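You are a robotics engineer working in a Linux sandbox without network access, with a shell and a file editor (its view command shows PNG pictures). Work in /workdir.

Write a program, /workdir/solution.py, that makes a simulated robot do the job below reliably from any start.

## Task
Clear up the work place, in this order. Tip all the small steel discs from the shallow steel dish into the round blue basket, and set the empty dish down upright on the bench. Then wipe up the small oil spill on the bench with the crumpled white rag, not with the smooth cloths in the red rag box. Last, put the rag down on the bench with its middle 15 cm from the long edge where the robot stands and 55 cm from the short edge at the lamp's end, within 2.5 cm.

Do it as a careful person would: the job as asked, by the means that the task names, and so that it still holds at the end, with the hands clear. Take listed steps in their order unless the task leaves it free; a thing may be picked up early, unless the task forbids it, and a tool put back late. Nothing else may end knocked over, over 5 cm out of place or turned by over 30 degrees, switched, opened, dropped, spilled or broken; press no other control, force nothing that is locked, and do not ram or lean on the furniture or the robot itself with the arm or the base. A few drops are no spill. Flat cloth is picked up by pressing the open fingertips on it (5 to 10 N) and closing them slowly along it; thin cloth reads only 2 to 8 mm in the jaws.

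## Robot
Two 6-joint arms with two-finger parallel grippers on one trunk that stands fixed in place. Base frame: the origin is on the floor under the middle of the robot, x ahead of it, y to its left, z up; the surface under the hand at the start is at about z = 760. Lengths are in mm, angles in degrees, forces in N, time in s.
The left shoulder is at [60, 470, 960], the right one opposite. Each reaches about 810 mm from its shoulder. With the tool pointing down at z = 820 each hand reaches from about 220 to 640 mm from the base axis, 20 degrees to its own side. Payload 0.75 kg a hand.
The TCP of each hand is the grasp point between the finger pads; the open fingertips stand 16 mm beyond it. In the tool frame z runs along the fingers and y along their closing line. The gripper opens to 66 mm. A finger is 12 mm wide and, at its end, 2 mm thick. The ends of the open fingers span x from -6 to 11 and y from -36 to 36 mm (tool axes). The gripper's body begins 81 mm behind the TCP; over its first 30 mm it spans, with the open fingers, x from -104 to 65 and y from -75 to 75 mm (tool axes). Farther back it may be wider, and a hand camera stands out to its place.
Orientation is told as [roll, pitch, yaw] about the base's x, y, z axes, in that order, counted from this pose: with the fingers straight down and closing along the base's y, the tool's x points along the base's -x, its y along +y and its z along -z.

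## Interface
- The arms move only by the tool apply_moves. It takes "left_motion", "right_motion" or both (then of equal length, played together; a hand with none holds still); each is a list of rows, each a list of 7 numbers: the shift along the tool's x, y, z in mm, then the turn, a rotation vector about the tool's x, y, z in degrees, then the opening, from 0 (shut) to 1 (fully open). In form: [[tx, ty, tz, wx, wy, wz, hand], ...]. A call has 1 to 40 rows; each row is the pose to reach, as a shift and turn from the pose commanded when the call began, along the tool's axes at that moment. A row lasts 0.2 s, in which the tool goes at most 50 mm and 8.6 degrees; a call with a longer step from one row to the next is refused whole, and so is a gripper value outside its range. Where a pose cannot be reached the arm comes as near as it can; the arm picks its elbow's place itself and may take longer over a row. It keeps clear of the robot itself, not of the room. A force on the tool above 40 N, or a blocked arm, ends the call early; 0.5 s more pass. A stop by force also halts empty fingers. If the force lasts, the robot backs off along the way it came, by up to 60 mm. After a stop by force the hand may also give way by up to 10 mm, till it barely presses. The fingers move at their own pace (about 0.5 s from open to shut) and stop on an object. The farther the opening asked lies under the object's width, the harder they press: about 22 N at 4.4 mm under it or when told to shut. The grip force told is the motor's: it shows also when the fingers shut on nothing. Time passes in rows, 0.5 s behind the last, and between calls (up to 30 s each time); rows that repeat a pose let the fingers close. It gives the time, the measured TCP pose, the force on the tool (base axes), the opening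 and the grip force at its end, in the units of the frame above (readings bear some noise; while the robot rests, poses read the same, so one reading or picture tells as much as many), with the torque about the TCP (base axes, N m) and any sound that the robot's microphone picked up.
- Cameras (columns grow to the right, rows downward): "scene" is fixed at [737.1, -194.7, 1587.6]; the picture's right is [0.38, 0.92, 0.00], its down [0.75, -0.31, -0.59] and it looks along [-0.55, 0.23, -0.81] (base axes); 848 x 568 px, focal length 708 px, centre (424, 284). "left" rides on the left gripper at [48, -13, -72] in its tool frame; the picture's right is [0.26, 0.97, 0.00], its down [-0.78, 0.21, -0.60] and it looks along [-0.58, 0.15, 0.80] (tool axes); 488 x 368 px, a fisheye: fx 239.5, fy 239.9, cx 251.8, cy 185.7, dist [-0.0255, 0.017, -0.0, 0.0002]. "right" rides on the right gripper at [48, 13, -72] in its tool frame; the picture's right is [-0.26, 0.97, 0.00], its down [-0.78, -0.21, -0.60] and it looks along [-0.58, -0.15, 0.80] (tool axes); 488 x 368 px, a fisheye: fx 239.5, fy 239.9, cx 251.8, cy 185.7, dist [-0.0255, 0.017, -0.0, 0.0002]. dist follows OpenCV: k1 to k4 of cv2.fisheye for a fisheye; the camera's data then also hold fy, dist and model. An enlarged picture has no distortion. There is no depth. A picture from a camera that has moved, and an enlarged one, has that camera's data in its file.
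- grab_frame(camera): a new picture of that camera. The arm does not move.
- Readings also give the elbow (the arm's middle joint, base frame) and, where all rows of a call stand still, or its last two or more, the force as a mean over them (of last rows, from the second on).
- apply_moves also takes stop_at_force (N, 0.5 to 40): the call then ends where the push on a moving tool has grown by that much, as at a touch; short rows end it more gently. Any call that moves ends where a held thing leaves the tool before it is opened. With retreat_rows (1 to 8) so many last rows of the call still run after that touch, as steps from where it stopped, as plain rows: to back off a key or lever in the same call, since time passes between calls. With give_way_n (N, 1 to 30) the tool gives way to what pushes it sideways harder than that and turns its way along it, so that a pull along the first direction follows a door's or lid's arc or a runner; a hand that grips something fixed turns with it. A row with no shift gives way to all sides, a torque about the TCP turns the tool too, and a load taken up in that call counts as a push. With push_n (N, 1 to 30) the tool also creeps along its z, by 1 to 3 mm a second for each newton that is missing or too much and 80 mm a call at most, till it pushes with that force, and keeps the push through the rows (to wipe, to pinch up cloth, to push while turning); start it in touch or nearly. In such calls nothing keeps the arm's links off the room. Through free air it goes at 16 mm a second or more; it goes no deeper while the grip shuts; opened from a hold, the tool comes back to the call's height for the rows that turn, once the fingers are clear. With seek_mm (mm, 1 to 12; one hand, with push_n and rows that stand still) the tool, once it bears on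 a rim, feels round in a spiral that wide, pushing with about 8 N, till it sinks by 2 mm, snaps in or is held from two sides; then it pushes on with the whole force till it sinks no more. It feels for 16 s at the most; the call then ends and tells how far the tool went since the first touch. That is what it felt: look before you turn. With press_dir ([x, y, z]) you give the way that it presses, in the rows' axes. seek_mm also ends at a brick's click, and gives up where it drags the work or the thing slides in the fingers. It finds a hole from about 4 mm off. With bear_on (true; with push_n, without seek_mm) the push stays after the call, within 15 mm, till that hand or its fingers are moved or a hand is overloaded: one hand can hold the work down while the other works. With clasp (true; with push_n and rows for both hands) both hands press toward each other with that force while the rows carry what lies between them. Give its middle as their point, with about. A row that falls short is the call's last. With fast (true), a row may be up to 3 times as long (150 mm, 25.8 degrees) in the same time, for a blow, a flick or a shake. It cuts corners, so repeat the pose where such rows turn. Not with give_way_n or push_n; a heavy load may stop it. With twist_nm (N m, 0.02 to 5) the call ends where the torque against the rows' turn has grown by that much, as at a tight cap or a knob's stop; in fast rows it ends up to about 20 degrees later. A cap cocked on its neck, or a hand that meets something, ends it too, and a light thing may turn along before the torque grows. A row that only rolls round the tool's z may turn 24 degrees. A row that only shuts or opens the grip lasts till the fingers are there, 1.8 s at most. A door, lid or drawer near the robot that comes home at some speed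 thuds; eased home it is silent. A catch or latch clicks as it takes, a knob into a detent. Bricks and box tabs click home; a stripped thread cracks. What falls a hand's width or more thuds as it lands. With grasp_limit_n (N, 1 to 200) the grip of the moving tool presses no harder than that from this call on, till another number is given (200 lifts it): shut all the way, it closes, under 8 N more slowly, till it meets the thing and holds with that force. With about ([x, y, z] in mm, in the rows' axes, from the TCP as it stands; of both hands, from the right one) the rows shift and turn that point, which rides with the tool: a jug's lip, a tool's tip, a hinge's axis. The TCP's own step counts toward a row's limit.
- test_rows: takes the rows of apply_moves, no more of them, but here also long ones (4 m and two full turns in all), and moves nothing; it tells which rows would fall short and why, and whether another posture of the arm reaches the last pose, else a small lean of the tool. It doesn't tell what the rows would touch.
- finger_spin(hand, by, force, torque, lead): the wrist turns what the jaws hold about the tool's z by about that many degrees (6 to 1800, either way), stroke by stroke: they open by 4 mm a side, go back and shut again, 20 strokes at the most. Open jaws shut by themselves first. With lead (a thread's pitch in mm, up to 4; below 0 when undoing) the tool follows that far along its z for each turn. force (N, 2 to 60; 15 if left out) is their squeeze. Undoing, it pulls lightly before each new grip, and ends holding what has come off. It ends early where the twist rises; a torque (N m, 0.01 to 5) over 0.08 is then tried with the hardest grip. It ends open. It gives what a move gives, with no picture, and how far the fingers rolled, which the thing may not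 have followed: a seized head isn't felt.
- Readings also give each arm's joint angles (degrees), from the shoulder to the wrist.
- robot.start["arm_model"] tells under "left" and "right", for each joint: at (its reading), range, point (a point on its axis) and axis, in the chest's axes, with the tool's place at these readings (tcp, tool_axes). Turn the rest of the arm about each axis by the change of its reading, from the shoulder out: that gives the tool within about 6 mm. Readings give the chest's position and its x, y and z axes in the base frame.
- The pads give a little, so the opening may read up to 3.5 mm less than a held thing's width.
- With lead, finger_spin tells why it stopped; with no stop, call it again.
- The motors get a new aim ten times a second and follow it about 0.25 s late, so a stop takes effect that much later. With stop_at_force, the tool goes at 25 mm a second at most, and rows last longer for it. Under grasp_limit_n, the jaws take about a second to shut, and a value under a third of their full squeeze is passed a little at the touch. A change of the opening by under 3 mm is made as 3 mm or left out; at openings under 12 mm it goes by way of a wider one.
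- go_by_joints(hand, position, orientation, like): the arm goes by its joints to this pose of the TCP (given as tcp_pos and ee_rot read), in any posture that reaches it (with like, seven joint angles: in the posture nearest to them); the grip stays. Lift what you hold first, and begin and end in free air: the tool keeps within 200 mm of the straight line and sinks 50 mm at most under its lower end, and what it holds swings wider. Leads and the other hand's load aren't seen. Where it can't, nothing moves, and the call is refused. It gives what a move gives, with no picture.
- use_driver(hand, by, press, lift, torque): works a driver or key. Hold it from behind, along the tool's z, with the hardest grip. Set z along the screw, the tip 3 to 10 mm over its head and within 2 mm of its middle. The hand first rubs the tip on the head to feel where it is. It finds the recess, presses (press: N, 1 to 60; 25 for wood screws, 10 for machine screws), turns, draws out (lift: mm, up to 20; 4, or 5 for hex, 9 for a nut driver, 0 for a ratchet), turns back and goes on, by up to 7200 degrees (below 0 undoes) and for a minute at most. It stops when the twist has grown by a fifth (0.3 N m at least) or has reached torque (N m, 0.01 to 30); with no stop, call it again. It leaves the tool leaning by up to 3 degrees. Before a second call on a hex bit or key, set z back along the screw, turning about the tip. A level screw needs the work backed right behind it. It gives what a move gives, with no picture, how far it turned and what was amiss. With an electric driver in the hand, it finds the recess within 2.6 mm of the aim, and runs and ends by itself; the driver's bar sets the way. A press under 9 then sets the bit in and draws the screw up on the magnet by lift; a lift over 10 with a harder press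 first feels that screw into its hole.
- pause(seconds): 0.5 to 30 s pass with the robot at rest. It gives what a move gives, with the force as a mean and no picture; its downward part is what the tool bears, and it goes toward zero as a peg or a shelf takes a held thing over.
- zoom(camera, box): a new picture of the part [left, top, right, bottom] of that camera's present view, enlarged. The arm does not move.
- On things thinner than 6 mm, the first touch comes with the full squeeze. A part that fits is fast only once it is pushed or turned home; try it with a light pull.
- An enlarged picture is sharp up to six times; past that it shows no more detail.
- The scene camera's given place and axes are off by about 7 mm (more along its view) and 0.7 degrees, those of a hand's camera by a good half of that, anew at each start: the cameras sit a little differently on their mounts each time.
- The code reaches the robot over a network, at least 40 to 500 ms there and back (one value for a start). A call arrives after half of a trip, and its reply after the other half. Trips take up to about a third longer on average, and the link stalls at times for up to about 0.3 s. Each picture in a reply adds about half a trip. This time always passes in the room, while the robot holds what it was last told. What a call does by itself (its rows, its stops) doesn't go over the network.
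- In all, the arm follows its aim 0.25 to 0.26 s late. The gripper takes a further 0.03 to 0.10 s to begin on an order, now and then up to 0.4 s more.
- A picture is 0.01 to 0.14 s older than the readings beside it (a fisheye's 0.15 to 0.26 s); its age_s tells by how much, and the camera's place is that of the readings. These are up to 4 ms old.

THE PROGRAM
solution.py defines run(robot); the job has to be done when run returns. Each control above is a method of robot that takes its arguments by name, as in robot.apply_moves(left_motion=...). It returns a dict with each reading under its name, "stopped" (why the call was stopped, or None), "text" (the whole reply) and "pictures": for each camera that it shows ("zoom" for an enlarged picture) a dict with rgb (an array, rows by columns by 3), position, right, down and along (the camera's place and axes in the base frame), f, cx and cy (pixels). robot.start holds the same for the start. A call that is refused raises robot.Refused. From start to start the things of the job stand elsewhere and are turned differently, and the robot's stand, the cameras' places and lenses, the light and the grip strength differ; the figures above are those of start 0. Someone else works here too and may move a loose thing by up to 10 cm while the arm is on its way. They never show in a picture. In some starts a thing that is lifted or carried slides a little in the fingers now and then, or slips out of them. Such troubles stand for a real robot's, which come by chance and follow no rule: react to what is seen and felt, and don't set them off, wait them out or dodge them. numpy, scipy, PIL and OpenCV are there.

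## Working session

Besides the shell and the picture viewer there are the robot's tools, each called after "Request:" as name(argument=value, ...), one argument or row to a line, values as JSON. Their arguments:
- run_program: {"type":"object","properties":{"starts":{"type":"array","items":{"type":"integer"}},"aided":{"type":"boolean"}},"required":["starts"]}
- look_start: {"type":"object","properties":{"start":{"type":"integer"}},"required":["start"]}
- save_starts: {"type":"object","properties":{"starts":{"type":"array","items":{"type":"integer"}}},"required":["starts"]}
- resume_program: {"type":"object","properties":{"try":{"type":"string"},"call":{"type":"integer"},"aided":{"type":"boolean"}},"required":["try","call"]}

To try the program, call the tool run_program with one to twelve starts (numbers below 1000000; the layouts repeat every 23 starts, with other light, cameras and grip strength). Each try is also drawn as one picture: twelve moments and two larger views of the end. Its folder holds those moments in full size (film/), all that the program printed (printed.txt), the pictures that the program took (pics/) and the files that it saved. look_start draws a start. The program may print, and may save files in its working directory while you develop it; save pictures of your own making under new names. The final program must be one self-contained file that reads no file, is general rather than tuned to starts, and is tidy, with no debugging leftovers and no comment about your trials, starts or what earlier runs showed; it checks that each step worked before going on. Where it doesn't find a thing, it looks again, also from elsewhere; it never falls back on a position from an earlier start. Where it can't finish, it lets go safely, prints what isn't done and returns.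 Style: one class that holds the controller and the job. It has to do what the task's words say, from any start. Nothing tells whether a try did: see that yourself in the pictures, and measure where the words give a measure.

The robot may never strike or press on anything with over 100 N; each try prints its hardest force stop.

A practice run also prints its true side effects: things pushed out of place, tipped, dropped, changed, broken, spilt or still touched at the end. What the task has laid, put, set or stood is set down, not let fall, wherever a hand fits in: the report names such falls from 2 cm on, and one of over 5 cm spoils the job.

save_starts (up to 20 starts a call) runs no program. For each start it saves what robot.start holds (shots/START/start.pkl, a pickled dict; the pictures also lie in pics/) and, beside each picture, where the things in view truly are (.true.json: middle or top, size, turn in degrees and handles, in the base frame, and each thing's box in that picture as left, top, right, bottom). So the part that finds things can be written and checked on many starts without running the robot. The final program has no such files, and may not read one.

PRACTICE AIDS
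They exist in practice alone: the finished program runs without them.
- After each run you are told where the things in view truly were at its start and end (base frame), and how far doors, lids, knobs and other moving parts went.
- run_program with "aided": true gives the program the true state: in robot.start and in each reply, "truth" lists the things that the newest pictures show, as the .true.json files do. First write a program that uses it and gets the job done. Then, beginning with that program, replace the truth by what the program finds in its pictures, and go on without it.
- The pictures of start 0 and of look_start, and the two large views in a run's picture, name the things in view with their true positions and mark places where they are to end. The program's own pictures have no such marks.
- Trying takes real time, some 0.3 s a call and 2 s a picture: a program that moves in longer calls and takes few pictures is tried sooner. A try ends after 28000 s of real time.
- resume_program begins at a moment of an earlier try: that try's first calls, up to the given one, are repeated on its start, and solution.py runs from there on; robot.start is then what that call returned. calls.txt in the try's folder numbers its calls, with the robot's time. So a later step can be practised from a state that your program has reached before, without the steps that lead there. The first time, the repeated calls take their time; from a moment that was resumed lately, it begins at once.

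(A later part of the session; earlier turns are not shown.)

```bash
cd /workdir; cat solution.py | sed -n 1,420p
```

```text
"""Clear up the work place: tip the discs into the basket, wipe up the oil, lay the rag down.

The arms' readings are off by some degrees, so every picture also refines a filter that holds
the joint offsets, the camera mounts and the places of the bench's edges, the basket and the
dish. All poses below are true poses in that map; they become commands only when an arm moves.
Lengths are in mm, angles in degrees.
"""
from contextlib import suppress
from types import SimpleNamespace

import cv2
import numpy as np
from scipy.ndimage import map_coordinates
from scipy.spatial.transform import Rotation

UP = np.array([0.0, 0.0, 1.0])
FINGERS_DOWN = np.diag([-1.0, 1.0, -1.0])
FULL_OPENING = 66.0
TIP_LENGTH = 16.0                           # fingertips beyond the TCP
TIP_CORNER = np.array([7.3, 34.0, 16.0])    # corner of an open fingertip, as the hand camera sees it
JOINTS = [0, 1, 3, 4, 5, 6]                 # the readings that belong to real joints

BENCH_Z = 760.0
FLAT_Z = BENCH_Z + 20.0                     # top of cloth and paper
CLUTTER_Z = BENCH_Z + 70.0                  # top of the other things on the bench
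PLATFORM_X, PLATFORM_Z = 200.0, 848.0       # front and top of the robot's own platform
GOAL = (145.0, 548.0)                       # the rag's place, counted from where the bench's green ends
LARGEST_RAG = 24000.0                       # square millimetres
MOST_PASSES = 9                             # of the rag over the spill
MOST_FETCHES = 24                           # of discs from beside the basket
CELL = 2.0                                  # grid of the map
CELLS = np.dstack(np.mgrid[100:800:CELL, -600:800:CELL])
RIMS = {"dish": (55.0, BENCH_Z + 23.0), "basket": (82.0, BENCH_Z + 62.0)}    # radius, height

# Outlines of the hand (body, bracket, camera, wrist), its open fingers and the dish, in their own axes.
HAND = np.array([[x, y, z] for xs, ys, zs in (((-35, 35), (-75, 0, 75), (-81,)),
                                              ((-104, -70), (-25, 25), (-81, -111)),
                                              ((50, 78), (-35, 10), (-60, -95)),
                                              ((-40, 40), (-40, 40), (-205,)))
                 for x in xs for y in ys for z in zs], float)
FINGERS = np.array([[x, y, z] for xs, ys, z in (((-18, 33), (-68, 0, 68), -42), ((0,), (-50, 0, 50), -12))
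                    for x in xs for y in ys], float)
DISH = np.array([[radius * np.cos(angle), radius * np.sin(angle), z]
                 for angle in np.radians(range(0, 360, 30)) for radius, z in ((45, 0), (55, 23))])
DISH_FLARE = 25.0                           # lean of its wall
DISH_OPENING, DISH_RELEASE = 44.0, 28.0     # the jaws' gap on coming over the wall, and just before and after the grip
LOW_CARRY, HIGH_CARRY = 28.0, 105.0         # the dish's height over bare bench, and over the things on it
GENTLE_GRIP, FULL_GRIP = 12.0, 200.0        # newtons: for the filled dish and single discs; for all else
DISC_RADIUS = 10.0
DISC_OPENING = 36.0

# Layout of the filter's state. Each arm has joint offsets, a camera mount error and some play.
ARM_STATE = {"left": 0, "right": 18}
OFFSETS, MOUNT, PLAY = np.arange(6), np.arange(6, 12), np.arange(12, 18)
MAP_STATE = {"long": [36], "short": [37], "basket": [39, 40], "dish": [41, 42]}
SKEW = 38
PLAY_SPREAD = np.array([2.0, 2.0, 2.5, 0.3, 0.3, 0.2])
ARM_SPREAD = np.r_[1.2, 2.0, 2.5, 2.5, 3.5, 3.5, 3.5, 3.5, 5.0, 0.3, 0.3, 0.3, PLAY_SPREAD]
UNKNOWN = 300.0


def turn(degrees):
    """Rotation matrix of a rotation vector."""
    return cv2.Rodrigues(np.radians(np.asarray(degrees, float)))[0]


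def turn_of(axes):
    """Rotation vector of a rotation matrix."""
    return Rotation.from_matrix(axes).as_rotvec(degrees=True)


def frame(axes, origin):
    pose = np.eye(4)
    pose[:3, :3], pose[:3, 3] = axes, origin
    return pose


def place(pose, points):
    """Points given in the frame `pose`, told in the base frame."""
    return np.asarray(points, float) @ pose[:3, :3].T + pose[:3, 3]


def shifted(pose, by):
    return frame(pose[:3, :3], pose[:3, 3] + by)


def unit(vectors):
    return vectors / (np.linalg.norm(vectors, axis=-1, keepdims=True) + 1e-12)


def heading(degrees):
    return np.array([np.cos(np.radians(degrees)), np.sin(np.radians(degrees)), 0.0])


def ring(centre, radii, z):
    """Points on level circles, ten degrees apart."""
    return np.array([np.r_[centre, z] + radius * heading(angle) for radius in radii for angle in range(0, 360, 10)])


def tool_at(xy, z, yaw=0.0, pitch=0.0):
    """Pose of a tool that points down, leant back by `pitch` and then turned by `yaw`."""
    return frame(turn(UP * yaw) @ turn([0, pitch, 0]) @ FINGERS_DOWN, [xy[0], xy[1], z])


def between(first, last, step, step_turn):
    """Evenly spaced poses that lead from `first` to `last`."""
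    way, swing = last[:3, 3] - first[:3, 3], turn_of(last[:3, :3] @ first[:3, :3].T)
    count = int(np.ceil(max(np.linalg.norm(way) / step, np.linalg.norm(swing) / step_turn, 1)))
    return [frame(turn(swing * t) @ first[:3, :3], first[:3, 3] + way * t)
            for t in np.arange(1, count + 1) / count]


def dish_grip():
    """Pose of the tool, in the dish's axes, with its jaws flat on the flared wall."""
    axes = turn([0, DISH_FLARE, 0]) @ turn(UP * -90) @ FINGERS_DOWN
    height = DISH_RELEASE / 2 * np.sin(np.radians(DISH_FLARE))
    return frame(axes, [47.5, 0, height] - TIP_LENGTH * axes[:, 2])


def dish_at(xy, side, lift=0.0):
    """Pose of the upright dish whose gripped side faces the heading `side`."""
    return frame(turn(UP * side), [xy[0], xy[1], BENCH_Z + lift])


def lens_angle(angle, dist):
    square = angle * angle
    return angle * (1 + square * (dist[0] + square * (dist[1] + square * (dist[2] + square * dist[3]))))


def project(view, points):
    """Pixels at which a picture shows these points."""
    local = (np.asarray(points, float) - view.pose[:3, 3]) @ view.pose[:3, :3]
    if view.dist is None:
        flat = local[..., :2] / np.maximum(local[..., 2:], 1e-3)
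    else:
        aside = np.linalg.norm(local[..., :2], axis=-1, keepdims=True) + 1e-9
        flat = local[..., :2] / aside * lens_angle(np.arctan2(aside, local[..., 2:]), view.dist)
    return flat * view.focal + view.centre


def sight_lines(view, pixels):
    """Directions of these pixels in the camera's own axes."""
    flat = (np.asarray(pixels, float) - view.centre) / view.focal
    if view.dist is None:
        return unit(np.concatenate([flat, np.ones_like(flat[..., :1])], -1))
    bent = np.linalg.norm(flat, axis=-1, keepdims=True) + 1e-9
    angle = bent
    for _ in range(4):
        angle = angle * bent / lens_angle(angle, view.dist)
    return np.concatenate([flat / bent * np.sin(angle), np.cos(angle)], -1)


def on_level(camera, lines, z):
    """Where sight lines meet the level z; those that pass over it land far away."""
    rays = lines @ camera[:3, :3].T
    return camera[:2, 3] + rays[..., :2] * (camera[2, 3] - z) / np.maximum(-rays[..., 2:], 1e-3)


def edge_points(view, channel, z, least):
    """Sub-pixel edges of a channel, laid on the level z, with the direction in which it rises."""
    smooth = cv2.GaussianBlur(channel, (0, 0), 1.0)
    slope = np.dstack([cv2.Sobel(smooth, -1, 1, 0), cv2.Sobel(smooth, -1, 0, 1)]) / 8
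    size = np.linalg.norm(slope, axis=2)
    rows, cols = np.nonzero((size > least) & ~view.hidden)
    pixels, across, here = np.c_[cols, rows], unit(slope[rows, cols]), size[rows, cols]
    back, ahead = (map_coordinates(size, (pixels + s * across).T[::-1], order=1) for s in (-1, 1))
    peak = (here >= back) & (here > ahead)
    offset = 0.5 * (back - ahead)[peak] / (back - 2 * here + ahead)[peak]
    across = across[peak]
    pixels = pixels[peak] + 0.5 + offset[:, None] * across
    lines = sight_lines(view, pixels)
    points = on_level(view.pose, lines, z)
    step, along = (on_level(view.pose, sight_lines(view, pixels + d), z) - points
                   for d in (across, across[:, ::-1] * [-1, 1]))
    normals = unit(along[:, ::-1] * [-1, 1])
    grain = np.sum(step * normals, 1)
    steep = lines @ view.pose[2, :3] < -0.35
    return SimpleNamespace(lines=lines[steep], points=points[steep], grain=np.abs(grain)[steep],
                           normals=(normals * np.sign(grain)[:, None])[steep], z=z)


def some_of(edges, chosen, most=30):
    index = np.flatnonzero(chosen)
    index = index[np.argsort(np.arctan2(*(edges.points[index] - edges.points[index].mean(0) + 1e-3).T))]
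    index = index[np.linspace(0, len(index) - 1, min(most, len(index))).astype(int)]
    return SimpleNamespace(lines=edges.lines[index], points=edges.points[index],
                           grain=edges.grain[index], z=edges.z)


def circles(edges, radius):
    """Circles of about this radius whose edges rise inward: (share of the round seen, centre, edges)."""
    votes = edges.points + radius * edges.normals
    counts, xs, ys = np.histogram2d(*votes.T, bins=[np.arange(100, 900, 4), np.arange(-700, 900, 4)],
                                    weights=np.minimum(edges.grain, 3))
    counts = cv2.GaussianBlur(counts, (0, 0), 1.2)
    found = []
    for _ in range(5):
        row, col = np.unravel_index(counts.argmax(), counts.shape)
        cv2.circle(counts, (int(col), int(row)), 10, 0, -1)
        centre, size = np.array([xs[row], ys[col]]) + 2.0, radius
        for gate in (9, 6, 4, 2.5, 2, 2):
            inward = unit(centre - edges.points)
            off = np.linalg.norm(centre - edges.points, axis=1) - size
            on = (np.abs(off) < gate) & (np.sum(inward * edges.normals, 1) > 0.96)
            system = np.r_[np.c_[-inward[on], np.ones(on.sum())], np.eye(3) * 0.3]
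            change = np.linalg.lstsq(system, np.r_[off[on], 0, 0, 0.3 * (radius - size)], rcond=None)[0]
            centre, size = centre + change[:2], size + change[2]
        sectors, members = np.unique(np.degrees(np.arctan2(*inward[on].T)) // 10, return_counts=True)
        share = np.sum(members * np.median(edges.grain[on]) > 0.08 * radius) / 36 if on.any() else 0
        if share > 0.3 and abs(size / radius - 1) < 0.08:
            found.append((share, centre, some_of(edges, on)))
    return sorted(found, key=lambda circle: -circle[0])


def border(edges, inward, top):
    """The straight edge that has all of the bench's `top` on its side `inward` (an angle), or None."""
    facing = edges.normals @ heading(inward)[:2] > 0.95
    best, most = None, 30
    for angle in inward + np.arange(-9, 9.1, 0.5):
        normal = heading(angle)[:2]
        depth = edges.points @ normal
        near = facing & (np.abs(depth - np.percentile(top @ normal, 0.1)) < 20)
        for level in np.unique(np.round(depth[near] / 2) * 2):
            on = near & (np.abs(depth - level) < 1 + 0.5 * edges.grain)
            if on.sum() > most and np.ptp(edges.points[on] @ heading(angle + 90)[:2]) > 120:
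                best, most = on, on.sum()
    return None if best is None else some_of(edges, best)


def colours(rgb):
    """Masks of the bench's green, the basket's blue and of white or grey."""
    red, green, blue = cv2.GaussianBlur(rgb.astype(np.float32), (0, 0), 0.8).transpose(2, 0, 1)
    return SimpleNamespace(
        bench=(green - red > 0.2 * green + 8) & (np.abs(blue - green) < 0.45 * (green - red)),
        blue=(blue - green > 0.17 * blue + 5) & (blue - red > 0.3 * blue),
        white=(red > 80) & (np.abs(green - red) < 0.19 * green) & (np.abs(blue - green) < 0.2 * green))


def cell_of(points):
    """Row and column of the map's cell at each point."""
    cells = ((np.asarray(points)[..., :2] - CELLS[0, 0]) / CELL).astype(int)
    return tuple(cells.clip(0, np.array(CELLS.shape[:2]) - 1).T)


def disc(radius):
    """A round kernel on the map's cells."""
    size = 2 * round(radius / CELL) + 1
    return cv2.getStructuringElement(cv2.MORPH_ELLIPSE, (size, size))


def grown(mask, by):
    return cv2.dilate(mask.astype(np.uint8), disc(by)) > 0


def opened(mask, by):
    return cv2.morphologyEx(mask.astype(np.uint8), cv2.MORPH_OPEN, disc(by)) > 0


def closed(mask, by):
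    return cv2.morphologyEx(mask.astype(np.uint8), cv2.MORPH_CLOSE, disc(by)) > 0


def depth_in(mask):
    """For each cell, the distance to the nearest cell outside the mask."""
    return cv2.distanceTransform(mask.astype(np.uint8), cv2.DIST_L2, 5) * CELL


def patches(mask, cores, reach, bench, shown):
    """Share a mask out among the cores within `reach`, and tell what borders on each part."""
    if not cores.any():
        return
    apart, nearest = cv2.distanceTransformWithLabels((~cores).astype(np.uint8), cv2.DIST_L2, 5)
    for label in np.unique(nearest):
        cells = mask & (nearest == label) & (apart * CELL <= reach)
        if cells.any():
            fringe = grown(cells, 8) & ~grown(cells, 4)
            yield SimpleNamespace(points=CELLS[cells], centre=CELLS[cells].mean(0), area=cells.sum() * CELL ** 2,
                                  on_bench=(bench & shown)[fringe].mean(), cut=1 - shown[fringe].mean())


def discs_among(points):
    """The middles of the discs that these cells show; those that lie most by themselves come first."""
    apart = np.linalg.norm(points[:, None] - points, axis=2)
    fit = np.sum((apart < DISC_RADIUS) - 0.2 * (apart < 2 * DISC_RADIUS), axis=1)
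    return [points[i] for i in np.argsort(-fit) if fit[i] == fit[apart[i] < DISC_RADIUS].max()]


def under_fingertips(points, pose):
    """How many of these cells lie where the fingertips come down beside a disc."""
    tips = place(pose, [[0, side * DISC_OPENING / 2, TIP_LENGTH] for side in (-1, 1)])[:, :2]
    return np.sum(np.linalg.norm(points[:, None] - tips, axis=2) < 7)


class ClearUp:
    def __init__(self, robot):
        self.robot = robot
        self.mishaps = (RuntimeError, ValueError, IndexError, cv2.error, robot.Refused)
        self.reading = robot.start
        self.model = robot.start["arm_model"]
        self.chest = np.array(robot.start["chest position"], float)
        self.aim = {hand: self.read_pose(hand) for hand in ARM_STATE}
        self.opening = {hand: 1.0 for hand in ARM_STATE}
        self.last_look = dict(self.aim)
        self.mount_known = set()
        self.mapped = set()
        self.tops = np.full(CELLS.shape[:2], CLUTTER_Z)
        self.holding = {hand: None for hand in ARM_STATE}
        self.paper = np.zeros(CELLS.shape[:2], bool)
        self.trail = []
        self.undone = set()
        self.spill = self.rag = None
        self.passes = self.fetches = 0
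        self.rag_laid = False
        self.state = np.zeros(43)
        self.cover = np.diag(np.r_[ARM_SPREAD, ARM_SPREAD, UNKNOWN, UNKNOWN, 3.0, [UNKNOWN] * 4] ** 2)
        for hand in ARM_STATE:
            self.assume_small_tip_error(hand)

    # Kinematics

    def read_pose(self, hand):
        axes = Rotation.from_euler("xyz", self.reading[hand + "_ee_rot"], degrees=True).as_matrix()
        return frame(axes @ FINGERS_DOWN, self.reading[hand + "_tcp_pos"])

    def read_joints(self, hand):
        return np.array(self.reading[hand + "_joint angles"], float)[JOINTS]

    def forward(self, hand, joints):
        """The tool's pose at these joint angles, and its change for a degree of each joint."""
        model, pose = self.model[hand], frame(np.eye(3), self.chest)
        axes, points = [], []
        for index, angle in zip(JOINTS, joints):
            axis, point = unit(np.array(model["axis"][index])), np.array(model["point"][index])
            axes.append(pose[:3, :3] @ axis)
            points.append(place(pose, point))
            swing = turn(axis * (angle - model["at"][index]))
            pose = pose @ frame(swing, point - swing @ point)
        pose = pose @ frame(turn(turn_of(np.transpose(model["tool_axes"]))), model["tcp"])
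        return pose, np.c_[np.radians(np.cross(axes, pose[:3, 3] - np.array(points))), axes].T

    def inverse(self, hand, target, joints=None):
        """Joint angles near `joints` (or with the elbow up) that reach a pose, or None."""
        if joints is None:
            reach = target[:3, 3] - self.shoulder(hand)
            side = -1 if hand == "left" else 1
            waist = side * np.degrees(np.arctan2(reach[1], reach[0]))
            yaw = np.degrees(np.arctan2(-target[0, 1], target[1, 1]))
            joints = np.array([waist, 15, 95, 0, 70, (waist - side * yaw + 180) % 360 - 180])
        for _ in range(40):
            pose, jacobian = self.forward(hand, joints)
            miss = np.r_[target[:3, 3] - pose[:3, 3], turn_of(target[:3, :3] @ pose[:3, :3].T)]
            if np.abs(miss).max() < 0.1:
                low, high = np.array(self.model[hand]["range"])[JOINTS].T
                return joints if np.all((joints > low + 6) & (joints < high - 6)) and joints[2] > 22 else None
            change = np.linalg.solve(jacobian.T @ jacobian + 0.002 * np.eye(6), jacobian.T @ miss)
            joints = joints + change * min(1, 20 / np.abs(change).max())
        return None

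    def shoulder(self, hand):
        return self.chest + self.model[hand]["point"][1]

    def true_pose(self, hand, joints, read, state):
        """Where the tool truly is when it reads `read` at these joint angles."""
        arm = state[ARM_STATE[hand]:]
        pose = self.forward(hand, joints + arm[OFFSETS])[0] @ np.linalg.inv(self.forward(hand, joints)[0]) @ read
        return frame(turn(arm[PLAY][3:]) @ pose[:3, :3], pose[:3, 3] + arm[PLAY][:3])

    def tool(self, hand):
        return self.true_pose(hand, self.read_joints(hand), self.read_pose(hand), self.state)

    def joints_for(self, hand, pose, near=None):
        """The joint readings at which the tool truly has this pose, or None."""
        arm = self.state[ARM_STATE[hand]:]
        bare = frame(turn(-arm[PLAY][3:]) @ pose[:3, :3], pose[:3, 3] - arm[PLAY][:3])
        joints = self.inverse(hand, bare, None if near is None else near + arm[OFFSETS])
        return None if joints is None else joints - arm[OFFSETS]

    def at_ease(self, hand, pose):
        """Whether a pose is in reach with the wrist neither straight nor wound up."""
        joints = self.joints_for(hand, pose)
        return joints is not None and joints[4] > 28 and abs(joints[5]) < 155

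    def joint_path(self, hand, poses, near):
        """Joint readings along a row of close poses, or None where the arm cannot follow smoothly."""
        path = []
        for pose in poses:
            joints = self.joints_for(hand, pose, near)
            if joints is None or (path and np.abs(joints - near).max() > 25):
                return None
            path.append(joints)
            near = joints
        return path

    # The filter

    def assume_small_tip_error(self, hand):
        """The joints' offsets turn the tool by degrees but shift it by only some millimetres."""
        side = 1 if hand == "left" else -1
        jacobian = self.forward(hand, self.inverse(hand, tool_at((380, 150 * side), BENCH_Z + 150)))[1]
        index = ARM_STATE[hand] + OFFSETS
        self.fuse(lambda state: jacobian[:3] @ state[index] / 7.0, index)

    def fuse(self, misfit, index, gate=np.inf):
        """Update the state by a misfit (in standard deviations) unless it surprises by over `gate`."""
        state, cover = self.state.copy(), self.cover
        for _ in range(3):
            miss, jacobian = misfit(state), np.zeros((len(misfit(state)), len(state)))
            for i in index:
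                jacobian[:, i] = (misfit(state + 0.01 * np.eye(len(state))[i]) - miss) / 0.01
            news = jacobian @ (state - self.state) - miss
            spread = jacobian @ cover @ jacobian.T + np.eye(len(miss))
            gain = np.linalg.solve(spread, jacobian @ cover).T
            state = self.state + gain @ news
        if news @ np.linalg.solve(spread, news) > gate:
            return False
        cover = cover - gain @ spread @ gain.T
        self.state, self.cover = state, (cover + cover.T) / 2
        return True

    def relocate(self, name, position):
```

```bash
cd /workdir; cat solution.py | sed -n 420,820p
```

```text
    def relocate(self, name, position):
        """Start a thing's place in the map afresh."""
        index = MAP_STATE[name]
        self.cover[index, :] = self.cover[:, index] = 0
        self.cover[index, index] = UNKNOWN ** 2
        self.state[index] = position

    def where(self, name):
        return self.state[MAP_STATE[name]].copy()

    def inside(self, name, points, state=None):
        """How far points lie inside an edge of the bench or a rim."""
        state = self.state if state is None else state
        if name in RIMS:
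            return RIMS[name][0] - np.linalg.norm(points - state[MAP_STATE[name]], axis=-1)
        inward = heading(state[SKEW] + (0 if name == "long" else -90))[:2]
        return points @ inward - state[MAP_STATE[name][0]]

    def camera_pose(self, view, state):
        mount = state[ARM_STATE[view.hand] + MOUNT]
        mounted = frame(turn(mount[3:]) @ view.mounted[:3, :3], view.mounted[:3, 3] + mount[:3])
        return self.true_pose(view.hand, view.joints, view.read, state) @ mounted

    def fuse_edges(self, view, name, edges):
        """Refine the map and the arm's errors by one thing's edges. A rim may have been moved."""
        def misfit(state):
            points = on_level(self.camera_pose(view, state), edges.lines, edges.z)
            return self.inside(name, points, state) / edges.grain

        index = np.r_[ARM_STATE[view.hand] + np.arange(18), MAP_STATE[name], SKEW]
        fused = name in self.mapped and self.fuse(misfit, index, gate=30)
        if not fused and (name in RIMS or name not in self.mapped):
            self.relocate(name, edges.centre if name in RIMS else
                          self.where(name) + self.inside(name, edges.points).mean())
            fused = self.fuse(misfit, index, gate=30)
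        view.pose = self.camera_pose(view, self.state)
        return fused

    def fuse_fingertips(self, view):
        """Find the camera's place on the hand from the corners of the open fingertips."""
        corners, seen = TIP_CORNER * [[1, -1, 1], [1, 1, 1]], []
        tool = self.tool(view.hand)
        light = cv2.GaussianBlur(view.rgb.max(2).astype(np.float32), (0, 0), 0.7)
        for corner in corners:
            guess, beyond = project(view, place(tool, [corner, corner + [1, 0, 1]]))
            left, top = np.round(guess).astype(int) - 32
            patch = cv2.resize(light[top:top + 64, left:left + 64], None, fx=4, fy=4)
            dark, bright = np.percentile(patch, [8, 60])
            finger = cv2.morphologyEx((patch < dark + 0.4 * (bright - dark)).astype(np.uint8), cv2.MORPH_OPEN,
                                      cv2.getStructuringElement(cv2.MORPH_ELLIPSE, (9, 9)))
            count, labels, stats, _ = cv2.connectedComponentsWithStats(finger)
            if count < 2 or bright - dark < 35:
                return
            pixels = np.argwhere(labels == 1 + stats[1:, cv2.CC_STAT_AREA].argmax())[:, ::-1]
            out = pixels @ unit(beyond - guess)
            seen.append((pixels[out > out.max() - 1.5].mean(0) + 0.5) / 4 + [left, top])

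        def misfit(state):
            camera = SimpleNamespace(**{**vars(view), "pose": self.camera_pose(view, state)})
            tips = place(self.true_pose(view.hand, view.joints, view.read, state), corners)
            return (project(camera, tips) - seen).ravel()

        if self.fuse(misfit, ARM_STATE[view.hand] + MOUNT, gate=20):
            self.mount_known.add(view.hand)
            view.pose = self.camera_pose(view, self.state)

    # Seeing

    def view_of(self, hand, picture):
        """A hand camera's picture with its true pose and the mask of what the hand hides."""
        read = self.read_pose(hand)
        given = frame(turn(turn_of(np.c_[picture["right"], picture["down"], picture["along"]])), picture["position"])
        view = SimpleNamespace(
            hand=hand, rgb=picture["rgb"], joints=self.read_joints(hand), read=read, seen=set(),
            mounted=np.linalg.inv(read) @ given, centre=np.array([picture["cx"], picture["cy"]]),
            focal=np.array([picture["f"], picture.get("fy", picture["f"])]),
            dist=picture["dist"] if picture.get("model") == "fisheye" else None)
        view.pose = self.camera_pose(view, self.state)
        if hand not in self.mount_known and view.dist is not None and self.opening[hand] == 1:
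            self.fuse_fingertips(view)
        hidden = np.zeros(view.rgb.shape[:2], np.uint8)
        half = self.reading[hand + "_width"] / 2
        for side in (-1, 1):
            finger = [[x, side * (half + y), z]
                      for low, high, thick, z in ((-5, 9, 4, 18), (-18, 33, 35, -42), (-25, 30, 45, -62))
                      for x in (low, high) for y in (-1, thick)]
            outline = project(view, place(self.tool(hand), finger)).clip(-1e4, 1e4)
            cv2.fillConvexPoly(hidden, cv2.convexHull(outline.astype(np.int32)), 1)
        margin = 9 if hand in self.mount_known else 35
        view.hidden = cv2.dilate(hidden, np.ones((margin, margin), np.uint8), borderValue=1) > 0
        if view.dist is not None:
            rows, cols = np.indices(hidden.shape)
            view.hidden |= (np.hypot(cols - view.centre[0], rows - view.centre[1]) > 245) | (rows > 0.9 * len(rows))
        view.colours = colours(view.rgb)
        return view

    def register(self, view, names):
        """Find these things in a picture and refine the map, and with it the picture's pose."""
        now, before = view.read, self.last_look[view.hand]
        moved = np.linalg.norm(now[:3, 3] - before[:3, 3]) + 3 * np.linalg.norm(turn_of(now[:3, :3] @ before[:3, :3].T))
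        keep, index = np.exp(-0.02 - moved / 400), ARM_STATE[view.hand] + PLAY
        self.last_look[view.hand] = now
        self.state[index] *= keep
        self.cover[index, :] *= keep
        self.cover[:, index] *= keep
        self.cover[index, index] += (1 - keep ** 2) * PLAY_SPREAD ** 2
        view.pose = self.camera_pose(view, self.state)
        for name in names:
            edges = self.find_rim(view, name) if name in RIMS else self.find_border(view, name)
            if edges is not None and self.fuse_edges(view, name, edges):
                view.seen.add(name)
                self.mapped.add(name)

    def find_border(self, view, name):
        red, green, _ = view.rgb.astype(np.float32).transpose(2, 0, 1)
        plain = cv2.erode((view.colours.bench & ~view.hidden).astype(np.uint8), np.ones((3, 3), np.uint8))
        lines = sight_lines(view, np.argwhere(plain)[::5, ::-1] + 0.5)
        top = on_level(view.pose, lines[lines @ view.pose[2, :3] < -0.3], BENCH_Z)
        if len(top) < 500:
            return None
        return border(edge_points(view, green - red, BENCH_Z, 5), 0 if name == "long" else -90, top)

    def find_rim(self, view, name):
        radius, z = RIMS[name]
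        red, green, blue = view.rgb.astype(np.float32).transpose(2, 0, 1)
        edges = edge_points(view, red - green if name == "dish" else blue - green, z, 4)
        for share, centre, rim in circles(edges, radius):
            if np.median(rim.grain) > 3.5 or (name in self.mapped and np.linalg.norm(centre - self.where(name)) > 200):
                continue
            if name == "dish":
                inner = self.sample(view, view.colours.white, ring(centre, [0.3 * radius, 0.6 * radius], z))
            else:
                inner = self.sample(view, view.colours.blue, ring(centre, [0.95 * radius], z))
            outer = self.sample(view, view.colours.bench, ring(centre, [radius + 4], z))
            if len(inner) > 8 and inner.mean() > 0.5 and share > 0.6 * outer.sum() / 36:
                rim.centre = centre
                return rim
        return None

    @staticmethod
    def sample(view, image, points):
        """An image's values at those of the points that the picture shows."""
        cols, rows = np.floor(project(view, points)).T
        shown = (rows >= 0) & (rows < image.shape[0]) & (cols >= 0) & (cols < image.shape[1])
        rows, cols = rows[shown].astype(int), cols[shown].astype(int)
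        return image[rows, cols][~view.hidden[rows, cols]]

    @staticmethod
    def from_above(view, image, z):
        """An image laid onto the map's cells at the level z, and the mask of the cells that it shows."""
        points = np.dstack([CELLS, np.full(CELLS.shape[:2], z)])
        pixels = (project(view, points) - 0.5).astype(np.float32)
        shown = cv2.remap((~view.hidden).astype(np.uint8), pixels, None, cv2.INTER_NEAREST) > 0
        steep = unit(points - view.pose[:3, 3])[..., 2] < -0.4
        return cv2.remap(image.astype(np.float32), pixels, None, cv2.INTER_LINEAR), shown & steep

    def take_in(self, hand, picture, names):
        view = self.view_of(hand, picture)
        self.register(view, names)
        for colour, top in ((view.colours.bench, BENCH_Z), (view.colours.white, FLAT_Z)):
            share, shown = self.from_above(view, colour, BENCH_Z)
            self.tops[shown & (share > 0.5) & (self.tops > top)] = top
        return view

    def look(self, hand, names=("basket", "dish", "long", "short"), at_rest=False):
        if not at_rest:
            self.call("pause", seconds=0.5)
        return self.take_in(hand, self.robot.grab_frame(camera=hand)["pictures"][hand], names)

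    def close_view(self, hand, xy):
        """An enlarged picture of the bench round a place."""
        view = self.look(hand, ("basket", "long"))
        pixels = project(view, ring(xy, [75], BENCH_Z))
        box = np.r_[pixels.min(0), pixels.max(0)].clip(0, np.tile(view.rgb.shape[1::-1], 2))
        return self.view_of(hand, self.robot.zoom(camera=hand, box=box.astype(int).tolist())["pictures"]["zoom"])

    def discs_in_dish(self, view):
        """Whether the small dark holes of discs show on the dish's floor."""
        holes = cv2.morphologyEx(cv2.GaussianBlur(view.rgb.max(2), (0, 0), 0.8), cv2.MORPH_BLACKHAT, np.ones((9, 9)))
        holes, shown = self.from_above(view, holes, BENCH_Z + 6)
        return bool(np.any(holes[shown & (self.inside("dish", CELLS) > 18)] > 28))

    def stray_discs(self, view):
        """Patches of one or some discs on what has been bare bench."""
        return [patch for patch in self.white_things(view, BENCH_Z + 2, 12)
                if 120 < patch.area < 4000 and patch.on_bench > 0.4 and patch.cut < 0.3
                and self.inside("basket", patch.centre) < 25 and self.inside("long", patch.centre) > 0
                and np.linalg.norm(patch.centre - view.pose[:2, 3]) < 280
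                and np.mean(self.tops[cell_of(patch.points)] == BENCH_Z) > 0.8]

    def white_things(self, view, z, thinnest, known=False):
        """White patches, parted wherever they are thinner than `thinnest`; `known` cells count as bench."""
        white, shown = self.from_above(view, view.colours.white, z)
        bench = (self.from_above(view, view.colours.bench, z)[0] > 0.5) | known
        at_rim = CELLS + (view.pose[:2, 3] - CELLS) * (RIMS["dish"][1] - z) / (view.pose[2, 3] - z)
        beside_dish = np.maximum(self.inside("dish", CELLS), self.inside("dish", at_rim)) < -6
        white = (white > 0.5) & shown & beside_dish & (self.inside("long", CELLS) > -25)
        white = closed(white, 4) & np.logical_not(known)
        return list(patches(white, depth_in(white) >= thinnest / 2, 1.1 * thinnest, bench, shown))

    def rag_in(self, view, near=None):
        """The rag: a white patch on the bench that is smaller than a sheet of paper.

        Near the place where it was, it may also be bunched up or lie partly on paper that was seen before.
        """
        searches = [(40, False, 7000, 0.7), (64, False, 7000, 0.7)]
        if near is not None:
            searches.append((16, grown(self.paper, 8), 2000, 0.5))
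        for thinnest, known, least, bare in searches:
            things = self.white_things(view, BENCH_Z + 8, thinnest, known)
            found = [patch for patch in things if least < patch.area < LARGEST_RAG and patch.on_bench > bare
                     and (near is None or np.linalg.norm(patch.centre - near) < 150)]
            if found:
                for patch in things:
                    self.paper[cell_of(patch.points)] |= patch.area > LARGEST_RAG and known is False
                return max(found, key=lambda patch: patch.area * patch.on_bench ** 2)
        return None

    def oil_in(self, view, speck=2.0):
        """Patches that are yellower than the bench and wider than specks, and the cells that could be judged."""
        light, shown = self.from_above(view, (view.rgb / 255.0) ** 2.2, BENCH_Z)
        bench = (self.from_above(view, view.colours.bench, BENCH_Z)[0] > 0.5) & shown
        white = self.from_above(view, view.colours.white, BENCH_Z)[0] > 0.5
        if bench.sum() < 500:
            return [], bench
        red, green, blue = cv2.GaussianBlur(light, (0, 0), 0.8).transpose(2, 0, 1)
        usual = np.median((green - red)[bench])
        yellow = (green - blue - np.median((green - blue)[bench]) / usual * (green - red)) / usual
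        shown &= ~grown(opened(white, 14), 12) & (self.inside("basket", CELLS) < 0) & (self.inside("long", CELLS) > 8)
        oil = shown & (yellow > 0.12) & (green + blue - 2 * red < 1.75 * usual)
        return [patch for patch in patches(oil, grown(opened(oil, speck), 4), 2, bench | white, shown)
                if patch.on_bench > 0.6], shown

    def room(self, level):
        """For each cell, how far it lies outside all things that rise above a level; the dish does not count."""
        free = closed(self.tops <= level, 4) | (self.inside("dish", CELLS) > -10)
        free &= (self.inside("basket", CELLS) < -2) & (CELLS[..., 0] > PLATFORM_X)
        return depth_in(free) - depth_in(~free)

    @staticmethod
    def clearance(room, points):
        """How far points stay from the things on the bench and from the robot's platform."""
        above = points[:, 2] - np.where(points[:, 0] < PLATFORM_X + 10, PLATFORM_Z, CLUTTER_Z)
        return np.maximum(room[cell_of(points)], above).min()

    def goal(self):
        inward = np.array([heading(self.state[SKEW] + angle)[:2] for angle in (0, -90)])
        return np.linalg.solve(inward, np.r_[self.where("long"), self.where("short")] + GOAL)

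    def free_spot(self, near, radius, allowed=True):
        """The nearest place with bare bench all round it, or else the roomiest one near by."""
        room = np.minimum(self.room(BENCH_Z), self.inside("long", CELLS) + 5)
        cost = np.linalg.norm(CELLS - near, axis=2) + 8 * np.maximum(radius - room, 0) + np.where(allowed, 0, 1e3)
        return CELLS[np.unravel_index(cost.argmin(), cost.shape)]

    # Moving

    def call(self, control, **arguments):
        self.reading = getattr(self.robot, control)(**arguments)
        return not self.reading["stopped"]

    def holds(self, hand):
        return self.opening[hand] == 0 and 0.8 < self.reading[hand + "_width"] < 30

    def travel(self, hand, pose):
        """Go by the joints, with an empty hand, to a pose in free air; tells whether it is in reach."""
        joints = self.joints_for(hand, pose)
        if joints is None:
            return False
        self.rise(hand, 125)
        aim = self.forward(hand, joints)[0]
        angles = Rotation.from_matrix(aim[:3, :3] @ FINGERS_DOWN).as_euler("xyz", degrees=True)
        if not self.call("go_by_joints", hand=hand, position=aim[:3, 3].tolist(), orientation=angles.tolist(),
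                         like=np.insert(joints, 2, 0).tolist()):
            self.aim[hand] = self.read_pose(hand)
            raise RuntimeError(f"the {hand} arm was stopped on its way")
        self.aim[hand] = aim
        return True

    def play(self, hand, aims, openings=None, **options):
        """Send commanded poses as rows. With push_n, the rows go on at the height that the push has found."""
        openings = [self.opening[hand]] * len(aims) if openings is None else openings
        start = self.aim[hand]
        for first in range(0, len(aims), 40):
            rows = []
            for aim, opening in zip(aims[first:first + 40], openings[first:]):
                step = np.linalg.inv(start) @ aim
                rows.append([*step[:3, 3].tolist(), *turn_of(step[:3, :3]).tolist(), float(opening)])
            done = self.call("apply_moves", **{hand + "_motion": rows}, **options)
            start, self.aim[hand], self.opening[hand] = aim, aim, opening
            if not done:
                self.aim[hand] = self.read_pose(hand)
                if self.reading[hand + "_width"] > 30:
                    self.opening[hand] = min(self.reading[hand + "_width"] / FULL_OPENING, 0.98)
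                raise RuntimeError(self.reading["stopped"])
            if "push_n" in options:
                self.aim[hand] = shifted(aim, UP * (self.read_pose(hand)[2, 3] - aim[2, 3]))

    def aims_along(self, hand, poses, step, step_turn=6.0):
        """The commands that lead the tool on straight lines through these poses."""
        aims, joints, last = [self.aim[hand]], self.read_joints(hand), self.tool(hand)
        for pose in poses:
            path = self.joint_path(hand, between(last, pose, 40, 8), joints)
            if path is None:
                raise RuntimeError(f"the {hand} arm cannot reach that far")
            joints, last = path[-1], pose
            aims += between(aims[-1], self.forward(hand, joints)[0], step, step_turn)
        return aims[1:]

    def move(self, hand, poses, step=30.0, step_turn=6.0, opening=None, **options):
        aims = self.aims_along(hand, poses, step, step_turn)
        self.play(hand, aims, None if opening is None else [opening] * len(aims), **options)

    def nudge(self, hand, by, step=10.0):
        """Shift the command, whatever the soft joints have made of it so far."""
        self.play(hand, between(self.aim[hand], shifted(self.aim[hand], by), step, 6))

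    def rise(self, hand, height):
        """Go straight up, if the tool is lower than this over the bench."""
        short = BENCH_Z + height - self.aim[hand][2, 3]
        if short > 10:
            self.nudge(hand, UP * short, 25)

    def centre_over(self, hand, xy, within):
        """Make up for the joints' give until the tool is over a place."""
        for _ in range(3):
            miss = xy - self.tool(hand)[:2, 3]
            if np.linalg.norm(miss) < within:
                break
            self.nudge(hand, np.r_[miss, 0])

    def press(self, hand, force, aims=None, openings=None):
        """Bear down on the bench, standing still or along these commands."""
        aims = aims or [self.aim[hand]] * (6 if openings is None else len(openings))
        self.play(hand, aims, openings, push_n=force, press_dir=(-self.aim[hand][2, :3]).tolist())

    def set_jaws(self, hand, opening, rows=3):
        openings = [*np.linspace(self.opening[hand], opening, rows + 1)[1:], opening]
        self.play(hand, [self.aim[hand]] * len(openings), openings, grasp_limit_n=FULL_GRIP)

    def close_along_bench(self, hand, force):
        """Shut the fingers slowly while they bear down, and go on when a fold escapes them on the way."""
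        for tries_left in range(6, -1, -1):
            opening = self.reading[hand + "_width"] / FULL_OPENING
            try:
                return self.press(hand, force, openings=np.r_[np.arange(opening, 0, -1 / 12)[1:], 0, 0, 0, 0])
            except RuntimeError as error:
                if "left the tool" not in str(error) or not tries_left:
                    raise

    def park(self, hand):
        self.travel(hand, tool_at((300, 330 if hand == "left" else -330), BENCH_Z + 290))

    def facing(self, hand, xy, height, pitch, swing=0.0):
        """Pose of a tool over a place, turned by `swing` from facing away from its shoulder."""
        away = xy - self.shoulder(hand)[:2]
        return tool_at(xy, BENCH_Z + height, np.degrees(np.arctan2(away[1], away[0])) + swing, pitch)

    def lack_of_room(self, room, pose):
        """By how much the open hand comes too near to things in this pose."""
        return max(3 - self.clearance(room, place(pose, np.r_[HAND, FINGERS])), 0)

    def reaching(self, hand, xy, spare, hindrance):
        """The easiest pose with both fingertips on a place, the hand clear of things and reach to spare, or None."""
        outward, room = unit(xy - self.shoulder(hand)[:2]), self.room(FLAT_Z)
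        poses = []
        for pitch in (0, -8, 10, -16, 20, -24, -32):
            for swing in (0, 30, -30, 60, -60, 90, -90):
                axes = self.facing(hand, xy, 0, pitch, swing)[:3, :3]
                lowest_corner = [np.clip(-pitch, -4, 9), 0, TIP_LENGTH]
                pose = frame(axes, np.r_[xy, BENCH_Z] - axes @ lowest_corner)
                poses.append((10 * self.lack_of_room(room, pose) + hindrance(pose) + abs(pitch) + abs(swing) / 6, pose))
        poses.sort(key=lambda option: option[0])
        for cost, pose in poses:
            if cost < poses[0][0] + 60 and all(self.at_ease(hand, shifted(pose, [*outward * spare, up]))
                                               for up in (0, 120)):
                return pose
        return None

    def hand_for(self, xy, hands=("left", "right"), spare=20.0, hindrance=lambda pose: 0):
        """The first of these hands that reaches a place, and its pose there."""
        for hand in hands:
            pose = self.reaching(hand, xy, spare, hindrance)
            if pose is not None:
                return hand, pose
        raise RuntimeError("a thing lies out of reach")

    # Searching

    def look_down_on(self, hand, xy, height=220.0, swing=0.0):
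        """Look at a place so that it shows just over the gap between the open fingers."""
        side = -1 if hand == "left" else 1
        for pitch in (0, -10, -20, -30):
            pose = self.facing(hand, xy, height, pitch, swing)
            camera, line = place(pose, [48, 13 * side, -72]), pose[:3, :3] @ [-0.3, -0.1 * side, 1]
            foot = camera[:2] + line[:2] * (BENCH_Z - camera[2]) / line[2]
            if self.travel(hand, shifted(pose, [*(xy - foot), 0])):
                break
        return self.look(hand)

    def views_round(self, hand, xy, height=220.0):
```

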